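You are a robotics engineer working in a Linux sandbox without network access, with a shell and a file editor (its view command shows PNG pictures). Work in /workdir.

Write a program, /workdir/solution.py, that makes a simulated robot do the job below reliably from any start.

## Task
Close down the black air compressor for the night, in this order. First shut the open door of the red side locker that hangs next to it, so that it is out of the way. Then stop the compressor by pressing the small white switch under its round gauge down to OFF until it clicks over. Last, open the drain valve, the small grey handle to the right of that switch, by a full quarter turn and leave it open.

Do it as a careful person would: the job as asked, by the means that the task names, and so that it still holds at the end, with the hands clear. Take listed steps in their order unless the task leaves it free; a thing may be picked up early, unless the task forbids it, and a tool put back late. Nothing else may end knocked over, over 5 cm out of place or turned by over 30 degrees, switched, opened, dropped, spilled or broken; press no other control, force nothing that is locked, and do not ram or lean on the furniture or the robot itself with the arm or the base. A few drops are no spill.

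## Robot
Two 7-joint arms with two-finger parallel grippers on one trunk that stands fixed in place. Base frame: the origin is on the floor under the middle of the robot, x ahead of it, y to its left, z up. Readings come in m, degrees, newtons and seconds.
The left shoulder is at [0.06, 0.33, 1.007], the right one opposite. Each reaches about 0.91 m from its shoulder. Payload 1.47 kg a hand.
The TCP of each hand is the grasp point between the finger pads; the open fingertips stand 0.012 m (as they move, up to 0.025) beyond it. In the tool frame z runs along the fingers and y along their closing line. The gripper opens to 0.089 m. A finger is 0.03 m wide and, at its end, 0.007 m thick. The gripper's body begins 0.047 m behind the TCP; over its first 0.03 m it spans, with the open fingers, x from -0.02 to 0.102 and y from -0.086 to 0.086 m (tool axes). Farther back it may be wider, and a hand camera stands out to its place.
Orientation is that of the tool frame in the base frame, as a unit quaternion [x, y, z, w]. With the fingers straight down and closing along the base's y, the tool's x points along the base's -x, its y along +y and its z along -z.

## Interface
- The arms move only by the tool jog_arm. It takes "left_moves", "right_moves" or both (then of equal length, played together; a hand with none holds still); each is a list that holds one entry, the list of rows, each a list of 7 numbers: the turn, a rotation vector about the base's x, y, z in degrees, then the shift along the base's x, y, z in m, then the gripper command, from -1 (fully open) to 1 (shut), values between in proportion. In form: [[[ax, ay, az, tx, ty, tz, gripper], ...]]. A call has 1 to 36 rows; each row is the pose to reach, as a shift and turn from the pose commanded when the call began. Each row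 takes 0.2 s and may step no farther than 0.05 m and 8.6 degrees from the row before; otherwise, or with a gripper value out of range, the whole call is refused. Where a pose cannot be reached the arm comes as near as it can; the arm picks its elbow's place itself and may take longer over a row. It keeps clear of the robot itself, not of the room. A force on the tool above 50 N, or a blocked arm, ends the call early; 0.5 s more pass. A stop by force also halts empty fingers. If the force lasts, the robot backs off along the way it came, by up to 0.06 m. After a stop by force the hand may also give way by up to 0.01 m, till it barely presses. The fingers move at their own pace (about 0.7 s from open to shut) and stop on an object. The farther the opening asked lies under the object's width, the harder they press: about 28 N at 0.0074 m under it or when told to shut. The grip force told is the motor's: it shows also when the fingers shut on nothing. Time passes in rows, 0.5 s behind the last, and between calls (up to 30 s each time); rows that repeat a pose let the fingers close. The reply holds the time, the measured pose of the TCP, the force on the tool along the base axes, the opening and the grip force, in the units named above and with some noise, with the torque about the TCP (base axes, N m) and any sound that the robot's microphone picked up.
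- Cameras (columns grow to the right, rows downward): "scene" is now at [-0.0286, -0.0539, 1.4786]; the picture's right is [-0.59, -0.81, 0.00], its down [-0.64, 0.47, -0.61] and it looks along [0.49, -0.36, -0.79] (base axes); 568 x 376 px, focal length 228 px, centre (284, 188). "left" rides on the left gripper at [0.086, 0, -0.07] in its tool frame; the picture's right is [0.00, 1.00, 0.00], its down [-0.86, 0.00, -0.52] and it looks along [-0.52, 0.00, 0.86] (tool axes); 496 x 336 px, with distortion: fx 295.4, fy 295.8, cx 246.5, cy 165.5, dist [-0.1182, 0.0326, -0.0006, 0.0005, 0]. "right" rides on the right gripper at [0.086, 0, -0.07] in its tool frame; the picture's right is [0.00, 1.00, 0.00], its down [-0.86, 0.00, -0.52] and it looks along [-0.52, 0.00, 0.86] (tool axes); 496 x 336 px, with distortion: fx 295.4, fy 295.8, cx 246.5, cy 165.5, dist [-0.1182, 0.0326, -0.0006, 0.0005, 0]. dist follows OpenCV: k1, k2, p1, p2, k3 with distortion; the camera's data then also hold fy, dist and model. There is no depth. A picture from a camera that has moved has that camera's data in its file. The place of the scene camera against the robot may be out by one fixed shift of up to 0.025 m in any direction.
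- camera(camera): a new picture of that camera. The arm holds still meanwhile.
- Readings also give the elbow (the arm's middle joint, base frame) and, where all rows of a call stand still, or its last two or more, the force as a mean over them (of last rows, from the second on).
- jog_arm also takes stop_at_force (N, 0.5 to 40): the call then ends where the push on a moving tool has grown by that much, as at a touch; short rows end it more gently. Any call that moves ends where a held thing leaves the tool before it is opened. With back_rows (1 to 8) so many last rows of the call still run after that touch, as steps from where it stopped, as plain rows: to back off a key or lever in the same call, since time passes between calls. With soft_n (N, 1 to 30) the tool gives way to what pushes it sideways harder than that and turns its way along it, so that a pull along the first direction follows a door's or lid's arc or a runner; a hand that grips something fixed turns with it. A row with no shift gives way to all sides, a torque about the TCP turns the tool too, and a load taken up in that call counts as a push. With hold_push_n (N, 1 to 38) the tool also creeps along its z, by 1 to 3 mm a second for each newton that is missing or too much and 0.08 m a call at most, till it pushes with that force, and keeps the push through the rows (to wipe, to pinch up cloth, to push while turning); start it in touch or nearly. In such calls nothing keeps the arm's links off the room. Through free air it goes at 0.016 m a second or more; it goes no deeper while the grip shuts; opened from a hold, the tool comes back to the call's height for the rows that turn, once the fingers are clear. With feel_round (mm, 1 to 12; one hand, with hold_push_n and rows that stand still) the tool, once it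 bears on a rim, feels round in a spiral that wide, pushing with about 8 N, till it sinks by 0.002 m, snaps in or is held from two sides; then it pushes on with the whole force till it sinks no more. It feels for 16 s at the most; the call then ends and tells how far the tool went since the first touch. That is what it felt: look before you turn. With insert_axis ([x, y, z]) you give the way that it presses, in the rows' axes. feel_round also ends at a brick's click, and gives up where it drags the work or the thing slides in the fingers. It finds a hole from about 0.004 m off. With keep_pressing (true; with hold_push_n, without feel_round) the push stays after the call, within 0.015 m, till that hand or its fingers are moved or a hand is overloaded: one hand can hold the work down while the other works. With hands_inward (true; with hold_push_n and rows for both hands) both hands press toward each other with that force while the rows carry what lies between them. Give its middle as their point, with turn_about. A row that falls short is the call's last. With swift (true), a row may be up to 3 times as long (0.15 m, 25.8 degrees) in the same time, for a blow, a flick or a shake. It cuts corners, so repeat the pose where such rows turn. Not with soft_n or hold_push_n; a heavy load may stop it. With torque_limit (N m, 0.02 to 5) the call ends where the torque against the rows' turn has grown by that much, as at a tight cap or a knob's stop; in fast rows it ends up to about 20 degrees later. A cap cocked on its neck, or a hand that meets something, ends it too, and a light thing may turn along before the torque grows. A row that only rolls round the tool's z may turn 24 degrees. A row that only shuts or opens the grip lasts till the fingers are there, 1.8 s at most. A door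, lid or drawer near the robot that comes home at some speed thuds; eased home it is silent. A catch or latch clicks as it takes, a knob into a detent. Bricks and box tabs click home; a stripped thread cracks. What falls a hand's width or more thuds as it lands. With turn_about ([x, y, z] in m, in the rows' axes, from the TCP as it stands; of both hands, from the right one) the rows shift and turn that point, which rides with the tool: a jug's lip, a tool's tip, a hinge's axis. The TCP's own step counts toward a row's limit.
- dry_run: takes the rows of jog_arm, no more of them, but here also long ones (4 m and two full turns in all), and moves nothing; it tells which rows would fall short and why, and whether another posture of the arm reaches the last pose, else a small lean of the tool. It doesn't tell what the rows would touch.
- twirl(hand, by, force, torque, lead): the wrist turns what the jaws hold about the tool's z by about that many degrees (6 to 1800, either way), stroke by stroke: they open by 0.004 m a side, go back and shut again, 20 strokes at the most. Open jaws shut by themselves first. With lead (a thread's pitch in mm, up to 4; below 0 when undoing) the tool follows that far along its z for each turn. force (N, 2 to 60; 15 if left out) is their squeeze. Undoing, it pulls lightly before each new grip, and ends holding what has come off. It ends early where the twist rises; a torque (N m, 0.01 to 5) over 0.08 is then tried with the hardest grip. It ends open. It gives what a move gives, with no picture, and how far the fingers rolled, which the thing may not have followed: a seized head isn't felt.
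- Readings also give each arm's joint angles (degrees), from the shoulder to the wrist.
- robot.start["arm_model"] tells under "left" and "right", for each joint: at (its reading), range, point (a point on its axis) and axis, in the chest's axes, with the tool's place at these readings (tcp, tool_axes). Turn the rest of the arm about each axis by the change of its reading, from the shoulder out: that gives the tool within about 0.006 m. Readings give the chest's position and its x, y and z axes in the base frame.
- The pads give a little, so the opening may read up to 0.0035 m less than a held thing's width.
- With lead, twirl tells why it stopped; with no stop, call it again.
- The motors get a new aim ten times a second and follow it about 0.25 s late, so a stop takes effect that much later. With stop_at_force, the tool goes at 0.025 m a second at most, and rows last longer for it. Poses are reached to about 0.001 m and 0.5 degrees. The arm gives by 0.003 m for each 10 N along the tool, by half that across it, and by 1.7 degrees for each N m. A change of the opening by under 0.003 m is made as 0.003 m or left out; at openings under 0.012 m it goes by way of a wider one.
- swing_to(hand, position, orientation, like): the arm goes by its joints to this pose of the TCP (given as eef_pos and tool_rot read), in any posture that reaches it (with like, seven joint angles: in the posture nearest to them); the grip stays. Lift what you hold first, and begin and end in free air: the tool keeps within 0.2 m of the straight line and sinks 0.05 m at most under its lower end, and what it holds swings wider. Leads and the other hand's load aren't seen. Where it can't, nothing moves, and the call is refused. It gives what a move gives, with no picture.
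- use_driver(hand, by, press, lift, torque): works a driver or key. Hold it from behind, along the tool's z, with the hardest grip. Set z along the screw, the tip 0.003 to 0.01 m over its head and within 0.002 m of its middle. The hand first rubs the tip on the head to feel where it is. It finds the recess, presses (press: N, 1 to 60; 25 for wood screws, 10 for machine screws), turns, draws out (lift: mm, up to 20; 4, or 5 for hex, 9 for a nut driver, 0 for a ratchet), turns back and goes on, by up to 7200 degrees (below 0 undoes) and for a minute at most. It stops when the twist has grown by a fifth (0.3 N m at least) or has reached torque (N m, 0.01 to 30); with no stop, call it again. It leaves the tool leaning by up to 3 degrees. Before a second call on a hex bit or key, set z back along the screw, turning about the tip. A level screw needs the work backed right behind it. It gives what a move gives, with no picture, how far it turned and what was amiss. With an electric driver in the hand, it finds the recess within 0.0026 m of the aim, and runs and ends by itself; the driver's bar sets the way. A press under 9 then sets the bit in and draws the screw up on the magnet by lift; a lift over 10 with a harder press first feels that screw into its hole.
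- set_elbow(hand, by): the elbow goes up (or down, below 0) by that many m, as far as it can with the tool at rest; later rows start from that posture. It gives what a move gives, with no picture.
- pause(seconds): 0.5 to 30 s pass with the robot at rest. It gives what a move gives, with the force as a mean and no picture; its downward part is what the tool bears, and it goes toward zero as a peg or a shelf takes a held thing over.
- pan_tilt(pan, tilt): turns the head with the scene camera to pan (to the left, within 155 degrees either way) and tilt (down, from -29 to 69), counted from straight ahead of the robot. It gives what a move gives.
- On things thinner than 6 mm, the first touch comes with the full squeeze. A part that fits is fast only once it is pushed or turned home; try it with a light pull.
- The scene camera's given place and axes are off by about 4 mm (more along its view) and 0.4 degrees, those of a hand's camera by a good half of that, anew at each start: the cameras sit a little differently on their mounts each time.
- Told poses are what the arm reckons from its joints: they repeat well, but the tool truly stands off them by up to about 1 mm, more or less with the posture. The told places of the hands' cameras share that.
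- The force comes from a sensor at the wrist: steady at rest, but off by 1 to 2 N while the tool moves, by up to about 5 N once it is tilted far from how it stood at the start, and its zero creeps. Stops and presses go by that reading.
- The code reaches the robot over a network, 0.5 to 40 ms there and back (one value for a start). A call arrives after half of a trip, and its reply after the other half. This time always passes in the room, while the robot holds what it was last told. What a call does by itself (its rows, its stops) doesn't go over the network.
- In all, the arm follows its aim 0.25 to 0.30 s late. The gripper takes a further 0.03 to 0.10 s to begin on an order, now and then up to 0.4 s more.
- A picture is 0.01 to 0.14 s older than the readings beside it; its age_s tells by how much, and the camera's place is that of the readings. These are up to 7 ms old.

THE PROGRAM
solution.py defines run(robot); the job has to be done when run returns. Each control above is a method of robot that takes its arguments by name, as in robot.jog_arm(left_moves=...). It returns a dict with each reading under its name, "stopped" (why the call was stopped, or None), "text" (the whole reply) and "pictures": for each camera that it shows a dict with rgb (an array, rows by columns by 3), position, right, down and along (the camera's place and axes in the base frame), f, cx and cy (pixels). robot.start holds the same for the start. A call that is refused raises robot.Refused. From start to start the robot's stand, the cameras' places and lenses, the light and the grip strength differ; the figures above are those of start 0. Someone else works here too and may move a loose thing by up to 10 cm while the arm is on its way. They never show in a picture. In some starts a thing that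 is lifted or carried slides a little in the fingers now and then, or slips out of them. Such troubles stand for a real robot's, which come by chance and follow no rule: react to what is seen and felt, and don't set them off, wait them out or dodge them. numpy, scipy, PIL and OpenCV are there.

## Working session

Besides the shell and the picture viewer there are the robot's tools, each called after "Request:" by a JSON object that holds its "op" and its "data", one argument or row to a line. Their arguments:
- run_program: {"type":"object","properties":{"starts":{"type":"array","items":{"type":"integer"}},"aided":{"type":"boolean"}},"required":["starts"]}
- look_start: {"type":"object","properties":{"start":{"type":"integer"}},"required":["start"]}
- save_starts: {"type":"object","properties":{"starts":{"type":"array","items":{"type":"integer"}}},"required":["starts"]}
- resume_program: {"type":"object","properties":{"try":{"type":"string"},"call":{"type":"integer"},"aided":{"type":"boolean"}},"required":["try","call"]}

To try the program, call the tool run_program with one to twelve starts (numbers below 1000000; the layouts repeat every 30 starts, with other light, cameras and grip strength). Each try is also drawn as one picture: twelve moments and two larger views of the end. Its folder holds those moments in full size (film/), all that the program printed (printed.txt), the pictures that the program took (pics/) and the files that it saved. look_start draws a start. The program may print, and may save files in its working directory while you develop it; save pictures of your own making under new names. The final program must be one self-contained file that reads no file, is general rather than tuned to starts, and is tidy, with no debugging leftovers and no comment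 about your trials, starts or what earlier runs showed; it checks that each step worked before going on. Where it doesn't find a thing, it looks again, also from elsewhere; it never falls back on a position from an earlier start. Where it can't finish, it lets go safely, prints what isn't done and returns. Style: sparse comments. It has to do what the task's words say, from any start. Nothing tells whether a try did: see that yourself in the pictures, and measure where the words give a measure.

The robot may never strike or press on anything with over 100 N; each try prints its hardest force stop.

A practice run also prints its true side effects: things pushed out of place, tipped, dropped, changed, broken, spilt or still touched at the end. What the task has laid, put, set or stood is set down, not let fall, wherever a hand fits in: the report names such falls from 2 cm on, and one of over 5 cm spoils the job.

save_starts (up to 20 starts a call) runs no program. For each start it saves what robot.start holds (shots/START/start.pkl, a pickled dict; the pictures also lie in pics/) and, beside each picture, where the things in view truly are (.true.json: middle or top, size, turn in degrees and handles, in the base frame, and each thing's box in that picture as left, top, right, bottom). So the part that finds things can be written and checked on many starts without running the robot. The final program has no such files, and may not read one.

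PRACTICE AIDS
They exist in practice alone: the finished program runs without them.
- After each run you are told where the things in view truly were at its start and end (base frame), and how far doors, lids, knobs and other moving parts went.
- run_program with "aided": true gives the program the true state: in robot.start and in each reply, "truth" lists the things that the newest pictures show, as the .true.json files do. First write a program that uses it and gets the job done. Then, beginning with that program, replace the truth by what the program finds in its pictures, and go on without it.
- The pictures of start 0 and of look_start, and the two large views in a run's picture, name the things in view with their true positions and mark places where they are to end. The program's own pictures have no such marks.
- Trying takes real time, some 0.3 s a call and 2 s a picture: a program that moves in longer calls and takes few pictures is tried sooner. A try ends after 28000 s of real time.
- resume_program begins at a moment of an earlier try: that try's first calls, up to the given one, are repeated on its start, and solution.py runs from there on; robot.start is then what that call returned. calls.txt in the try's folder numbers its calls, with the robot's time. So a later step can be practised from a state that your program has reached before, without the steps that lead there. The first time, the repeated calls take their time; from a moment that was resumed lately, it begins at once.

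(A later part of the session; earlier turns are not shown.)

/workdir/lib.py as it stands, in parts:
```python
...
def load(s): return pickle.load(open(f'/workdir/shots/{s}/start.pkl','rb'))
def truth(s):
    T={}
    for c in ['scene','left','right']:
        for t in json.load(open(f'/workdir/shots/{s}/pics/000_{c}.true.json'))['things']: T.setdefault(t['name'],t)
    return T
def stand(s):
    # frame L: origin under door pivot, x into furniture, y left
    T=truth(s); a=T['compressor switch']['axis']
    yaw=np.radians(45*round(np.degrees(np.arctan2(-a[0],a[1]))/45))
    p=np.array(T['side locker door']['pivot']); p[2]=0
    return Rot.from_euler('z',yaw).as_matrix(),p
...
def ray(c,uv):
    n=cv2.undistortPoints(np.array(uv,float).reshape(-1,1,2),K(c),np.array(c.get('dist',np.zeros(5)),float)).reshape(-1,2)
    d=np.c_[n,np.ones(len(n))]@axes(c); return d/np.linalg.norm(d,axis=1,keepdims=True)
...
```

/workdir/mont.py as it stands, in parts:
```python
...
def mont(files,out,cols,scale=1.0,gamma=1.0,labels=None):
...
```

View /tmp/m0.png

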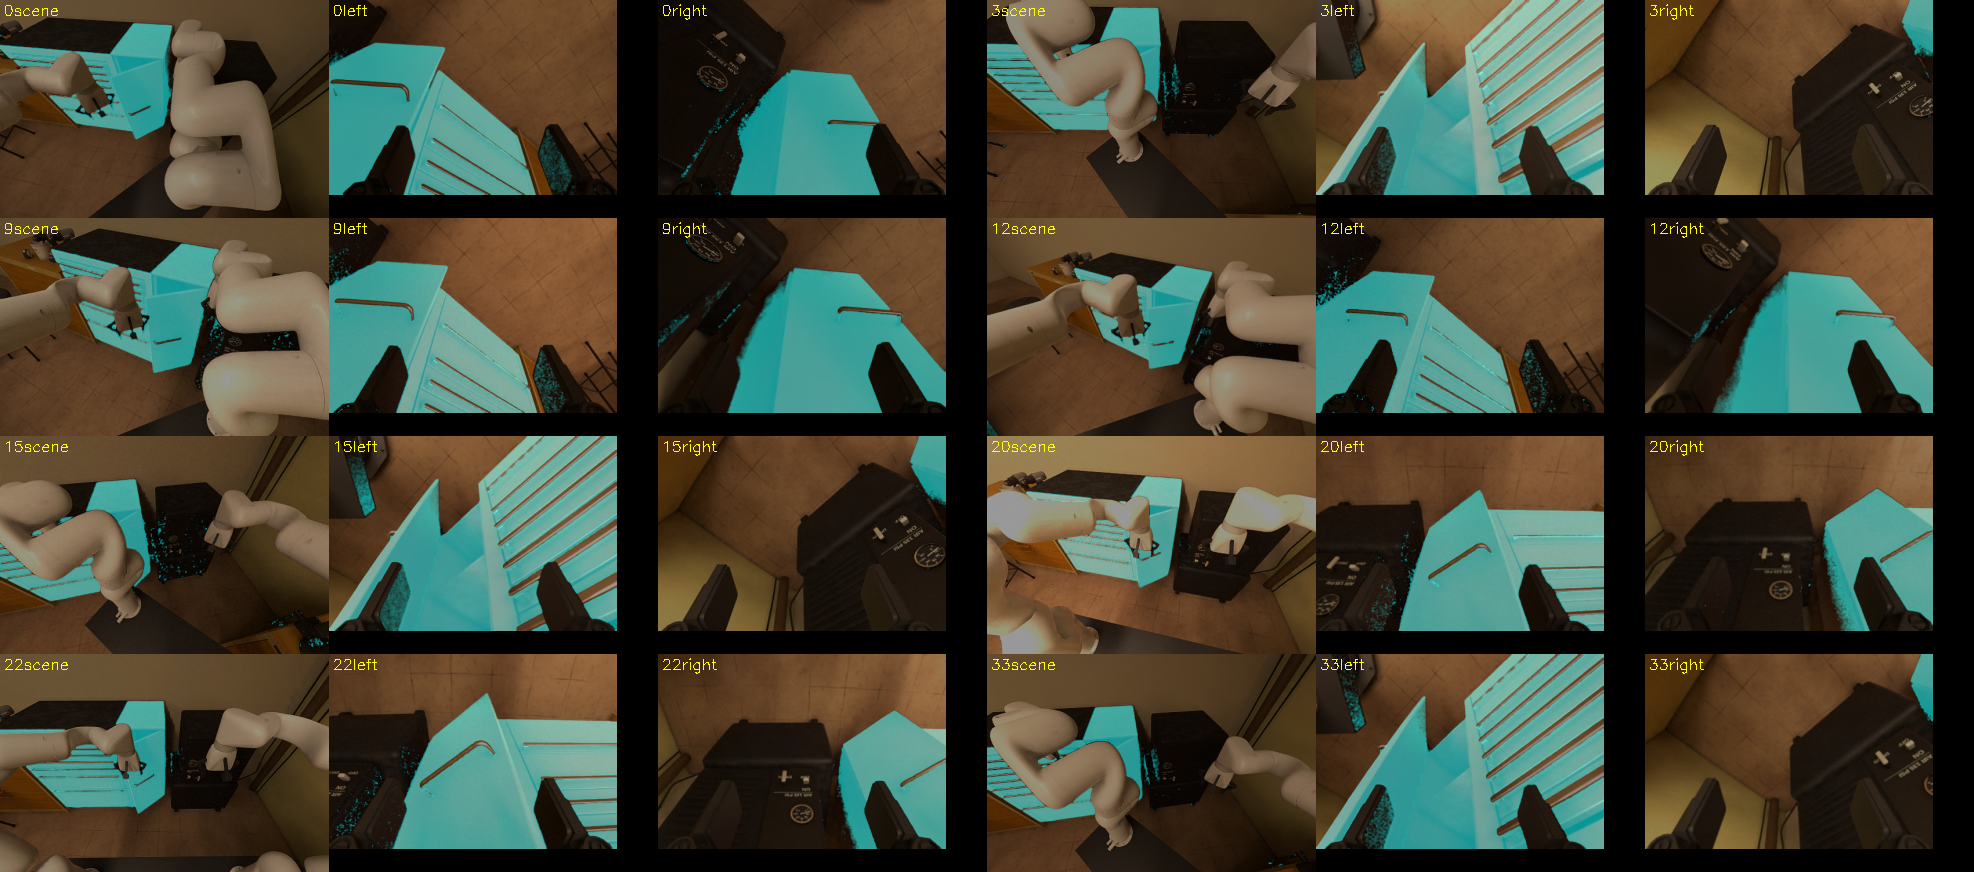

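```bash
cd /workdir && ls && cat lib.py && cat arm.py && cat plan.py
```

```text
arm.py
bot.py
lib.py
mk.py
mont.py
ov.py
pics
plan.py
runs
shots
solution.py
start0
t1.py
t2.py
t3.py
t4.py
t5.py
t6.py
t7.py
tab.py
x1.py
x2.py
import pickle,json,numpy as np,cv2
from scipy.spatial.transform import Rotation as Rot
def load(s): return pickle.load(open(f'/workdir/shots/{s}/start.pkl','rb'))
def truth(s):
    T={}
    for c in ['scene','left','right']:
        for t in json.load(open(f'/workdir/shots/{s}/pics/000_{c}.true.json'))['things']: T.setdefault(t['name'],t)
    return T
def stand(s):
    # frame L: origin under door pivot, x into furniture, y left
    T=truth(s); a=T['compressor switch']['axis']
    yaw=np.radians(45*round(np.degrees(np.arctan2(-a[0],a[1]))/45))
    p=np.array(T['side locker door']['pivot']); p[2]=0
    return Rot.from_euler('z',yaw).as_matrix(),p
def loadpic(path):
    c=json.load(open(path[:-4]+'.json')); c={k:(np.array(v) if isinstance(v,list) else v) for k,v in c.items()}
    c['rgb']=cv2.imread(path)[:,:,::-1].copy(); return c
def K(c): return np.array([[c['f'],0,c['cx']],[0,c.get('fy',c['f']),c['cy']],[0,0,1.]])
def axes(c): return np.array([c['right'],c['down'],c['along']])
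def proj(c,P):
    q=(np.atleast_2d(P)-c['position'])@axes(c).T
    z=q[:,2]; x=q[:,0]/z; y=q[:,1]/z
    if 'dist' in c:
        k1,k2,p1,p2,k3=c['dist']; r=x*x+y*y; g=1+k1*r+k2*r*r+k3*r**3
        x,y=x*g+2*p1*x*y+p2*(r+2*x*x), y*g+p1*(r+2*y*y)+2*p2*x*y
    return np.c_[c['f']*x+c['cx'],c.get('fy',c['f'])*y+c['cy']],z
def ray(c,uv):
    n=cv2.undistortPoints(np.array(uv,float).reshape(-1,1,2),K(c),np.array(c.get('dist',np.zeros(5)),float)).reshape(-1,2)
    d=np.c_[n,np.ones(len(n))]@axes(c); return d/np.linalg.norm(d,axis=1,keepdims=True)
def box_edges(lo,hi):
    V=np.array([[x,y,z] for x in (lo[0],hi[0]) for y in (lo[1],hi[1]) for z in (lo[2],hi[2])])
    return [(V[i],V[j]) for i in range(8) for j in range(i) if bin(i^j).count('1')==1]
def draw(c,edges,R=np.eye(3),p=np.zeros(3),sc=3,gamma=0.6,col=(0,255,0)):
    im=(255*(c['rgb'][:,:,::-1]/255.)**gamma).astype(np.uint8)
    im=cv2.resize(im,None,fx=sc,fy=sc,interpolation=cv2.INTER_CUBIC)
    for a,b in edges:
        P=np.linspace(a,b,60)@R.T+p
        uv,z=proj(c,P); q=(P-c['position'])@axes(c).T
        ok=(z>0.03)&(np.hypot(q[:,0],q[:,1])<1.6*z)
        uv=(uv+0.5)*sc-0.5
        for i in range(59):
            if ok[i] and ok[i+1]: cv2.line(im,tuple(np.round(uv[i]).astype(int)),tuple(np.round(uv[i+1]).astype(int)),col,1)
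    return im
import numpy as np
from scipy.spatial.transform import Rotation

# Balls that cover an upright arm: link, forward, outward, up (from the shoulder), radius.
LINK_BALLS = np.array([
    [1, 0, 0, 0, .065], [1, 0, -.04, 0, .06],
    [2, 0, -.085, 0, .06], [2, 0, -.085, .07, .055], [2, 0, -.05, .14, .06], [2, 0, 0, .14, .06], [2, 0, 0, .2, .055],
    [3, .02, 0, .25, .055], [3, .052, -.005, .293, .06], [3, .052, .04, .293, .055],
    [4, .052, .085, .293, .055], [4, .015, .085, .35, .05], [4, -.025, .06, .41, .055], [4, -.025, 0, .41, .058],
    [4, -.025, 0, .47, .05],
    [5, -.025, .01, .52, .048], [5, -.025, .045, .575, .042], [5, -.025, .06, .636, .048],
    [6, -.025, -.015, .636, .055], [6, -.1, 0, .615, .052], [6, -.1, 0, .665, .05], [6, -.1, 0, .71, .046]])
# Balls that cover the shut hand, in the tool frame.
HAND_BALLS = np.array([
    [0, 0, -.14, .046], [0, .018, -.105, .043], [0, -.018, -.105, .043], [0, .03, -.075, .033], [0, -.03, -.075, .033],
    [0, .018, -.045, .024], [0, -.018, -.045, .024], [.055, 0, -.11, .022], [.086, 0, -.07, .028],
    [0, 0, -.015, .019], [0, 0, .008, .017]])


class Arm:
    def __init__(self, hand, start):
        model = start['arm_model'][hand]
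        chest, origin = np.array(start['chest axes']).T, np.array(start['chest position'])
        self.hand, self.side = hand, 1 if hand == 'left' else -1
        self.limits = np.array(model['range'])
        self.at = np.array(model['at'])
        self.axis = np.array(model['axis']) @ chest.T
        self.axis /= np.linalg.norm(self.axis, axis=1, keepdims=True)
        self.point = np.array(model['point']) @ chest.T + origin
        self.tcp = chest @ model['tcp'] + origin
        self.tool = Rotation.from_matrix(chest @ np.array(model['tool_axes']).T).as_matrix()
        self.shoulder = self.point[0]
        turn, shift = self.links(np.zeros((1, 7)))
        link = LINK_BALLS[:, 0].astype(int) - 1
        upright = self.shoulder + LINK_BALLS[:, 1:4] * [1, self.side, 1]
        rest = np.einsum('bji,bj->bi', turn[0, link], upright - shift[0, link])
        self.ball_at = np.vstack([rest, self.tcp + HAND_BALLS[:, :3] @ self.tool.T])
        self.ball_link = np.r_[link, [6] * len(HAND_BALLS)]
        self.radius = np.r_[LINK_BALLS[:, 4], HAND_BALLS[:, 3]]

    def links(self, q):
        angle = np.radians(q - self.at)
        turn, shift = np.empty((len(q), 7, 3, 3)), np.empty((len(q), 7, 3))
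        rot, pos = np.eye(3), np.zeros(3)
        for j in range(7):
            step = Rotation.from_rotvec(angle[:, j, None] * self.axis[j]).as_matrix()
            pos = pos + (rot @ (self.point[j] - step @ self.point[j])[..., None])[..., 0]
            rot = rot @ step
            turn[:, j], shift[:, j] = rot, pos
        return turn, shift

    def pose(self, q):
        turn, shift = self.links(np.atleast_2d(q))
        return turn[:, 6] @ self.tcp + shift[:, 6], turn[:, 6] @ self.tool

    def balls(self, q):
        turn, shift = self.links(np.atleast_2d(q))
        return np.einsum('nbij,bj->nbi', turn[:, self.ball_link], self.ball_at) + shift[:, self.ball_link]

    def solve(self, q, pos, rot, steps=40):
        """Postures near q that put the tool at pos, rot, and which of them get there."""
        q = np.array(q, float)
        for _ in range(steps):
            turn, shift = self.links(q)
            tcp = turn[:, 6] @ self.tcp + shift[:, 6]
            twist = Rotation.from_matrix(rot @ (turn[:, 6] @ self.tool).transpose(0, 2, 1)).as_rotvec()
            miss = np.c_[pos - tcp, .3 * twist]
            axis = np.einsum('njab,jb->nja', turn, self.axis)
            point = np.einsum('njab,jb->nja', turn, self.point) + shift
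            jac = np.concatenate([np.cross(axis, tcp[:, None] - point), .3 * axis], 2)
            gram = jac.transpose(0, 2, 1) @ jac + 2e-4 * np.eye(6)
            move = np.degrees(jac @ np.linalg.solve(gram, miss[..., None]))[..., 0]
            move *= 25 / np.maximum(25, np.abs(move).max(1, keepdims=True))
            q = np.clip(q + move, self.limits[:, 0] + 2, self.limits[:, 1] - 2)
        return q, np.linalg.norm(miss, axis=1) < .001
from arm import *
UP = np.array([0., 0., 1.])


def yawed(angle):
    return Rotation.from_euler('z', angle, degrees=True).as_matrix()


class Frame:
    """An upright frame: x into the furniture, y to its left."""

    def __init__(self, origin, yaw):
        self.origin, self.yaw, self.rot = np.array(origin, float), yaw, yawed(yaw)

    def out(self, points):
        return np.asarray(points) @ self.rot.T + self.origin

    def into(self, points):
        return (np.asarray(points) - self.origin) @ self.rot

    def turned(self, angle):
        return Frame(self.origin, self.yaw + angle)


BASE = Frame([0, 0, 0], 0)
ROBOT_BOXES = [(BASE, (-.14, -.46, .66), (.17, .46, .745)), (BASE, (-.14, -.04, 0), (-.04, .04, 1.45)),
               (BASE, (-.15, -.09, 1.38), (.02, .09, 1.6)), (BASE, (-.15, -.15, 0), (.15, .15, .7)),
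               (BASE, (0, .27, .74), (.12, .39, .95)), (BASE, (0, -.39, .74), (.12, -.27, .95))]


def gaps(balls, radius, boxes):
    gap = np.full(balls.shape[:2], 1.)
    for frame, low, high in boxes:
        local = frame.into(balls)
        over = np.maximum(low - local, local - high)
        gap = np.minimum(gap, np.linalg.norm(np.maximum(over, 0), axis=2) + np.minimum(over.max(2), 0) - radius)
    return gap


def ball_gaps(a, ra, b, rb):
    return (np.linalg.norm(a[:, :, None] - b[:, None], axis=3) - ra[:, None] - rb).min((1, 2))


def clearance(arm, q, boxes, other, other_q, touching=False):
    balls = arm.balls(q)
    moving, far, near = arm.ball_link >= 2, arm.ball_link >= 4, arm.ball_link <= 1
    gap = gaps(balls, arm.radius, boxes)
    gap = (gap[:, :-2] if touching else gap).min(1)
    own = np.minimum(gaps(balls[:, moving], arm.radius[moving], ROBOT_BOXES).min(1),
                     ball_gaps(balls[:, far], arm.radius[far], balls[:, near], arm.radius[near]))
    hand, forearm = arm.ball_link == 6, arm.ball_link == 3
    own = np.minimum(own, ball_gaps(balls[:, hand], arm.radius[hand], balls[:, forearm], arm.radius[forearm]))
    own = np.minimum(own, ball_gaps(balls, arm.radius, other.balls(other_q), other.radius))
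    return np.minimum(gap, own + .01)


def pointing(yaw, pitch, camera_up):
    """Tool axes for fingers that point along yaw and down by pitch, with the camera above or below them."""
    z = yawed(yaw) @ [np.cos(np.radians(pitch)), 0, -np.sin(np.radians(pitch))]
    y = yawed(yaw) @ [0, -1 if camera_up else 1, 0]
    return np.c_[np.cross(y, z), y, z]


def room(L, door):
    return [(L, (0, -.015, .3), (.5, .33, 1.08)), (L, (-.045, .31, 0), (.5, 1.4, 1.08)),
            (L, (-.012, -.62, .5), (.5, -.14, 1.04)), (L, (-.055, -.66, 0), (.5, -.09, .58)),
            (L, (.45, -3, 0), (1, 3, 3)), (L, (-3, -2, 0), (1, -1.1, 3)), (L, (-3, -2, 0), (-.64, -.47, 1.0)),
            (L.turned(door), (0, 0, .33), (.016, .305, 1.07)), (L.turned(door), (-.045, .11, .755), (0, .29, .775))]
```

```bash
cd /workdir && cat bot.py && cat x2.py && cat mk.py && cat mont.py && cat t7.py
```

```text
from plan import *
TIP = .025


class Failed(Exception):
    pass


def between(a, b, step):
    return np.linspace(a, b, int(np.abs(b - a).max() / step) + 2)


class Body:
    def __init__(self, robot):
        self.robot, self.now = robot, robot.start
        self.arms = {hand: Arm(hand, robot.start) for hand in ('left', 'right')}
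        self.rng = np.random.default_rng(0)

    def call(self, name, **args):
        self.now = getattr(self.robot, name)(**args)
        return self.now

    def joints(self, hand):
        return np.array(self.now[f'{hand}_joint angles'])

    def pose(self, hand):
        return np.array(self.now[f'{hand}_eef_pos']), Rotation.from_quat(self.now[f'{hand}_tool_rot']).as_matrix()

    def look(self, camera):
        return self.robot.camera(camera=camera)['pictures'][camera]

    def clearance(self, hand, q, boxes, touching=False):
        other = 'left' if hand == 'right' else 'right'
        return clearance(self.arms[hand], q, boxes, self.arms[other], self.joints(other), touching)

    def jog(self, hand, places, step=.02, **options):
        pos = self.pose(hand)[0]
        rows, last = [], pos
        for place in places:
            count = max(1, int(np.ceil(np.linalg.norm(place - last) / step)))
            rows += [[0, 0, 0, *(p - pos).tolist(), 1] for p in np.linspace(last, place, count + 1)[1:]]
            last = place
        return self.call('jog_arm', **{f'{hand}_moves': [rows]}, **options)

    def route(self, hand, goal, boxes):
        start, arm = self.joints(hand), self.arms[hand]
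        ends = self.clearance(hand, np.array([start, goal]), boxes)

        def free(stops):
            q = np.vstack([between(a, b, 3) for a, b in zip(stops, stops[1:])])
            need = np.minimum(ends[0] + .0005 * np.abs(q - start).max(1), ends[1] + .0005 * np.abs(q - goal).max(1))
            need = np.minimum(need - .008, .04)
            return all((self.clearance(hand, q[k], boxes) > need[k]).all() for k in (np.s_[::5], np.s_[:]))

        if free([start, goal]):
            return [goal]
        for spread in (20, 40, 70):
            via = start + self.rng.uniform(0, 1, (400, 1)) * (goal - start) + self.rng.normal(0, spread, (400, 7))
            via = np.clip(via, arm.limits[:, 0] + 8, arm.limits[:, 1] - 8)
            via = via[self.clearance(hand, via, boxes) > .04]
            length = np.linalg.norm(via - start, axis=1) + np.linalg.norm(via - goal, axis=1)
            for q in via[np.argsort(length)]:
                if free([start, q, goal]):
                    return [q, goal]
        return None

    def swing(self, hand, goal):
        arm, start = self.arms[hand], self.joints(hand)
        pos, rot = arm.pose(np.linspace(start, goal, 21))
        bulge = np.linalg.norm(pos - np.linspace(pos[0], pos[-1], 21), axis=1).max()
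        if bulge > .1 or pos[:, 2].min() < min(pos[0, 2], pos[-1, 2]) - .03:
            self.swing(hand, (start + goal) / 2)
            return self.swing(hand, goal)
        reply = self.call('swing_to', hand=hand, position=pos[-1].tolist(),
                          orientation=Rotation.from_matrix(rot[-1]).as_quat().tolist(), like=goal.tolist())
        print('swing',hand,goal.round(),(self.joints(hand)-goal).round(1),reply['stopped'],reply['time'])
        if reply['stopped']:
            raise Failed(f'the {hand} arm was stopped on its way: {reply["stopped"]}')
from bot import *
FINGERS = np.array([(x, y * (.006 if z > .009 else .0125), z) for x in np.linspace(-.0155, .0155, 9)
                    for y in np.linspace(-1, 1, 5) for z in np.linspace(-.02, TIP, 31)])
def brief(b,h,tag,L):
    n=b.now;p,r=b.pose(h)
    print(tag,'t',n['time'],'tip',L.into(p+r[:,2]*TIP).round(4),'F',(np.array(n[h+'_force'])@L.rot).round(1),'q',np.round(n[h+'_joint angles']),bool(n['stopped']),n.get('heard'),[t['now'] for t in n['truth'] if t['name'] in ('compressor switch','drain valve')])
def best(b,h,rot,way,n=60):
    a=b.arms[h]
    q=b.rng.uniform([-120,-40,-60,30,-150,-60,-170],[90,80,60,150,150,120,170],(n,7))
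    ok=np.ones(n,bool);gap=np.ones(n);lim=np.full(n,99.);q0=None
    for i,(P,bx) in enumerate(way):
        q,k=a.solve(q,P,rot,40 if i==0 else 6);ok&=k
        if q0 is None:q0=q
        gap=np.minimum(gap,b.clearance(h,q,bx,True));lim=np.minimum(lim,np.minimum(q-a.limits[:,0],a.limits[:,1]-q).min(1))
    sc=np.where(ok,np.minimum(gap,.04)*1000+np.minimum(lim,35)-0.03*np.abs(q0-b.joints(h)).sum(1),-99);k=sc.argmax()
    print('best',q0[k].round(),gap[k],lim[k])
    return q0[k]
def go(b,h,q,bx):
    r=b.route(h,q,bx); print('route',r)
    for k in r:b.swing(h,k)
def run(robot):
    b=Body(robot)
    T={t['name']:t for t in robot.start['truth']}
    a=T['compressor switch']['axis'];L=Frame(T['side locker door']['pivot'][:2]+[0],45*round(np.degrees(np.arctan2(-a[0],a[1]))/45))
    rows=[[0,0,0,0,0,z,1] for z in (0,.03,.06,.09,.12)]
    b.call('jog_arm',left_moves=[rows],right_moves=[rows])
    h='left';rot=pointing(L.yaw+20,35 if L.yaw>10 else 20,0);z=1.02 if L.yaw>10 else .95
    way=[(L.turned(an).out([-off,.24,z])-rot@[0,0,TIP],room(L,an)) for an,off in ((40,.05),(40,0.01),(20,0.01),(0,0.01),(0,.08))]
    go(b,h,best(b,h,rot,way),room(L,40));brief(b,h,'pre',L)
    r=b.jog(h,[L.turned(an).out([-.006,.24,z])-rot@[0,0,TIP] for an in range(42,-6,-2)],stop_at_force=6);brief(b,h,f'door',L)
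    b.jog(h,[L.out([-.15,.24,z])]);brief(b,h,'back',L)
    PARK=np.array([-70,-20,0,80,0,80,0.])
    go(b,h,PARK,room(L,0));b.look('scene')
    if L.yaw>10: go(b,'right',PARK,room(L,0));b.look('scene')
    h='right' if L.yaw<10 else 'left';rot=pointing(L.yaw+(-40 if L.yaw<-10 else 0),25,0)
    way=[(L.out(P)-rot@[0,0,TIP],room(L,0)) for P in ((-.1,-.2,.69),(-.1,-.29,.69),(-.03,-.203,.68),(-.03,-.203,.63),(-.03,-.26,.63),(-.03,-.31,.64))]
    go(b,h,best(b,h,rot,way),room(L,0));b.look(h);b.look('scene');brief(b,h,'pre',L)
    for P in [(-.1,-.29,.69),(-.09,-.24,.72)]:
        b.jog(h,[L.out(P)-rot@[0,0,TIP]]);b.look(h);brief(b,h,'look',L)
    S=Frame(L.out([-.012,-.203,.645]),L.yaw)
    low=rot@[.0155,0,TIP]
    b.jog(h,[S.out([-.05,0,.03])-low,S.out([-.022,0,.03])-low]);brief(b,h,'above',L);b.look(h)
    for z in np.arange(.02,-.009,-.002):
        r=b.jog(h,[S.out([-.022,0,z])-low],stop_at_force=15);brief(b,h,f'press {z:.3f}',L)
        if r['stopped']:break
    b.jog(h,[S.out([-.022,0,.02])-low,S.out([-.06,0,.03])-low]);brief(b,h,'off',L)
    for P in [(-.1,-.2,.69),(-.1,-.29,.69)]:
        b.jog(h,[L.out(P)-rot@[0,0,TIP]]);b.look(h);brief(b,h,'look',L)
    V=Frame(L.out([-.012,-.283,.66]),L.yaw)
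    cloud=FINGERS@rot.T@V.rot
    x=-.016-cloud[:,0].max()
    cut=cloud[np.abs(cloud[:,0]+x+.029)<.0055][:,1:]
    corner=cut[(cut@[-1,1]).argmax()]
    def at(an,off=0,back=0):
        s,c=np.sin(np.radians(an)),np.cos(np.radians(an))
        along,push=np.array([-s,-c]),np.array([-c,s])
        yz=(.03-corner@along)*along-(.006+off+(cut@push).max())*push
        return V.out([x-back,*yz])
    b.jog(h,[at(0,.008,.04),at(0,.008)]);brief(b,h,'beside',L);b.look(h)
    for an in list(range(0,86,5))+[88,90,92,94,96,98,100]:
        r=b.jog(h,[at(an)],stop_at_force=15);brief(b,h,f'turn {an}',L)
        if r['stopped']:break
    b.look(h)
    b.jog(h,[at(90,.008),at(90,.008,.04)]);brief(b,h,'off',L)
    for P in [(-.1,-.29,.69),(-.1,-.2,.69)]:
        b.jog(h,[L.out(P)-rot@[0,0,TIP]]);b.look(h);brief(b,h,'look',L)
import sys,re
out=[]
for f in sys.argv[1:]:
    out.append(re.sub(r'^from (arm|plan|bot|see) import \*\n','',open(f).read(),flags=re.M))
open('solution.py','w').write('\n\n'.join(out))
import sys,cv2,numpy as np
def mont(files,out,cols,scale=1.0,gamma=1.0,labels=None):
    ims=[]
    for i,f in enumerate(files):
        im=cv2.imread(f) if isinstance(f,str) else f
        if gamma!=1: im=(255*(im/255.)**gamma).astype(np.uint8)
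        im=cv2.resize(im,None,fx=scale,fy=scale,interpolation=cv2.INTER_AREA if scale<1 else cv2.INTER_CUBIC)
        cv2.putText(im,labels[i] if labels else str(i),(3,15),0,0.5,(0,255,255),1)
        ims.append(im)
    h=max(i.shape[0] for i in ims);w=max(i.shape[1] for i in ims)
    rows=(len(ims)+cols-1)//cols
    M=np.zeros((rows*h,cols*w,3),np.uint8)
    for i,im in enumerate(ims): M[i//cols*h:i//cols*h+im.shape[0],i%cols*w:i%cols*w+im.shape[1]]=im
    cv2.imwrite(out,M)
from lib import *
from mont import mont
def red(rgb):
    r,g,b=cv2.GaussianBlur(rgb.astype(np.float32),(0,0),.8).transpose(2,0,1)
    hue=(g-b)/np.maximum(r-b,1); sat=(r-np.minimum(g,b))/(r+8)
    return np.clip((0.27-hue)/.12+.5,0,1)*np.clip((sat-.36)/.12+.5,0,1)
ims=[];lab=[]
for s in (0,3,9,12,15,20,22,33):
    for c in ('scene','left','right'):
        p=load(s)['pictures'][c];m=red(p['rgb'])
        im=p['rgb'][:,:,::-1].astype(float)*.6;im[:,:,0]+=m*150;im[:,:,1]+=m*150
        ims.append(np.clip(im,0,255).astype(np.uint8));lab.append(f'{s}{c}')
mont(ims,'/tmp/m0.png',6,.58,1,lab)
```

```bash
cd /workdir && python3 -c "
from mont import mont
fs=[];lab=[]
for s in (1,2,0,3):
    for c in ('scene','left','right'):
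        fs.append(f'shots/{s}/pics/000_{c}.png');lab.append(f'{s}{c}')
mont(fs,'/tmp/m0.png',3,1.0,0.8,lab)
"; ls runs; ls runs/007_start0 runs/007_start0/pics | head -80
```

```text
002_start1
004_start1
005_start1
006_start1
007_start0
007_start1
007_start3
runs/007_start0:
calls.txt
film
film.png
pics
printed.txt
solution.py

runs/007_start0/pics:
000_left.json
000_left.png
000_right.json
000_right.png
000_scene.json
000_scene.png
013_scene.json
013_scene.png
016_right.json
016_right.png
017_scene.json
017_scene.png
019_right.json
019_right.png
021_right.json
021_right.png
023_right.json
023_right.png
044_right.json
044_right.png
046_right.json
046_right.png
049_right.json
049_right.png
078_right.json
078_right.png
082_right.json
082_right.png
084_right.json
084_right.png
```

View /tmp/m0.png

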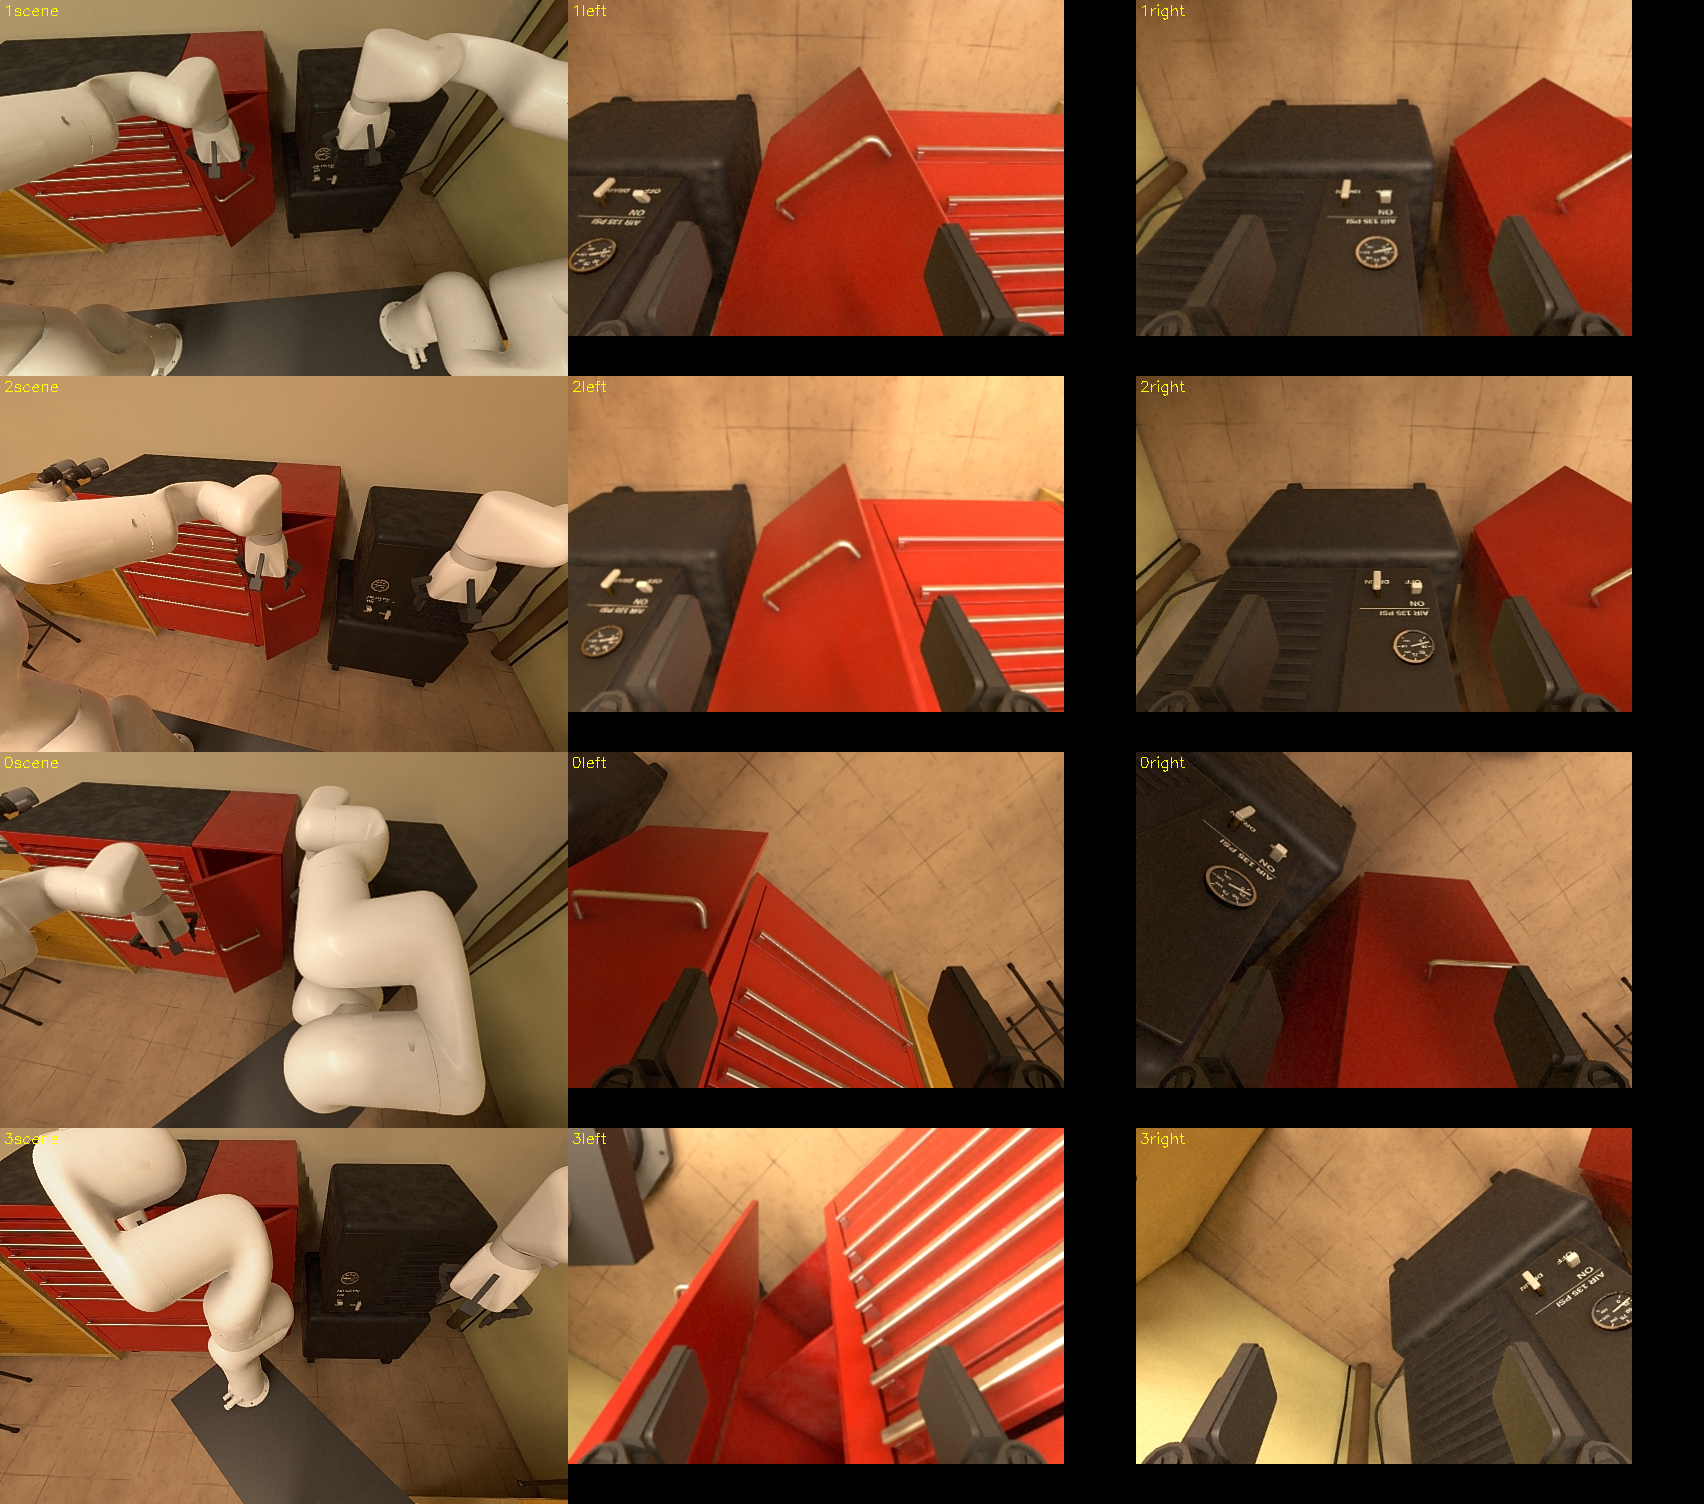

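```bash
cd /workdir && python3 -c "
from lib import *
s=load(1)
print(s.keys()); p=s['pictures']['left']; print({k:(v if k!='rgb' else v.shape) for k,v in p.items()}); p=s['pictures']['scene']; print({k:(v if k!='rgb' else v.shape) for k,v in p.items()})
for k,t in truth(1).items(): print(k,t)
# chest left end
for st,uv in ((2,(146,79)),(0,(56,31))):
    R,o=stand(st);c=load(st)['pictures']['scene'];d=ray(c,[uv])[0];P=c['position']+d*(1.075-c['position'][2])/d[2];print((P-o)@R)
for st,uv in ((2,(159,261)),(0,(103,217))):
    R,o=stand(st);c=load(st)['pictures']['scene'];d=ray(c,[uv])[0]@R;p=(np.array(c['position'])-o)@R;P=p+d*(0-p[0])/d[0];print(P)
"; cat runs/007_start0/calls.txt | cut -c1-150 | head -20
```

```text
dict_keys(['stopped', 'text', 'time', 'left_eef_pos', 'left_tool_rot', 'left_force', 'left_ft_torque', 'left_gripper_width', 'left_grasp_force', 'left_joint angles', 'left_elbow', 'right_eef_pos', 'right_tool_rot', 'right_force', 'right_ft_torque', 'right_gripper_width', 'right_grasp_force', 'right_joint angles', 'right_elbow', 'chest position', 'chest axes', 'head pan, tilt', 'pictures', 'arm_model'])
{'position': array([0.3599, 0.1274, 1.083 ]), 'right': array([-4.e-04,  1.e+00, -3.e-04]), 'down': array([8.568e-01, 5.000e-04, 5.156e-01]), 'along': array([ 0.5157, -0.    , -0.8568]), 'f': 295.4, 'cx': 246.5, 'cy': 165.5, 'fy': 295.8, 'dist': array([-0.1182,  0.0326, -0.0006,  0.0005,  0.    ]), 'model': 'radial', 'age_s': 0.015, 'rgb': (336, 496, 3)}
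{'position': array([-0.0112, -0.0078,  1.4787]), 'right': array([-0.0851, -0.9964,  0.    ]), 'down': array([-0.7859,  0.0671, -0.6147]), 'along': array([ 0.6124, -0.0523, -0.7888]), 'f': 241.5, 'cx': 284.0, 'cy': 188.0, 'age_s': 0.025, 'rgb': (376, 568, 3)}
side locker door {'name': 'side locker door', 'centre': [0.623, 0.121, 0.7], 'handles': [[0.559, 0.132, 0.765]], 'moves': 'turns', 'axis': [0.0, 0.0, 1.0], 'pivot': [0.716, -0.002, 0.334], 'now': 40.0, 'shut_open': [0.0, 100.0], 'box': [181, 92, 275, 248]}
compressor switch {'name': 'compressor switch', 'centre': [0.688, -0.205, 0.653], 'handles': [[0.679, -0.205, 0.656]], 'moves': 'turns', 'axis': [0.0, 1.0, 0.0], 'pivot': [0.704, -0.205, 0.645], 'now': 25.0, 'shut_open': [-25.0, 25.0]}
drain valve {'name': 'drain valve', 'centre': [0.683, -0.285, 0.65], 'handles': [[0.675, -0.285, 0.63]], 'moves': 'turns', 'axis': [-1.0, 0.0, 0.0], 'pivot': [0.69, -0.285, 0.66], 'now': -0.0, 'shut_open': [0.0, 90.0], 'box': [332, 171, 337, 184]}
pressure needle {'name': 'pressure needle', 'centre': [0.697, -0.21, 0.787], 'moves': 'turns', 'axis': [1.0, 0.0, 0.0], 'pivot': [0.697, -0.22, 0.79], 'now': -106.8, 'shut_open': [-135.0, 135.0]}
[0.43594614 1.00756222 1.075     ]
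[0.39338211 1.17147249 1.075     ]
[ 0.          1.06166968 -0.01306036]
[ 0.          1.44555046 -0.08369197]
1 2.4 s jog_arm
2 4.3 s swing_to
3 6.2 s swing_to
4 15.7 s jog_arm
5 17.7 s jog_arm
6 19.9 s swing_to
7 21.3 s swing_to
8 22.7 s swing_to
9 24.9 s swing_to
10 24.9 s camera
11 28.0 s swing_to
12 29.7 s swing_to
13 29.7 s camera
14 29.7 s camera
15 31.3 s jog_arm
16 31.4 s camera
17 32.5 s jog_arm
18 32.6 s camera
19 34.2 s jog_arm
20 34.2 s camera
```

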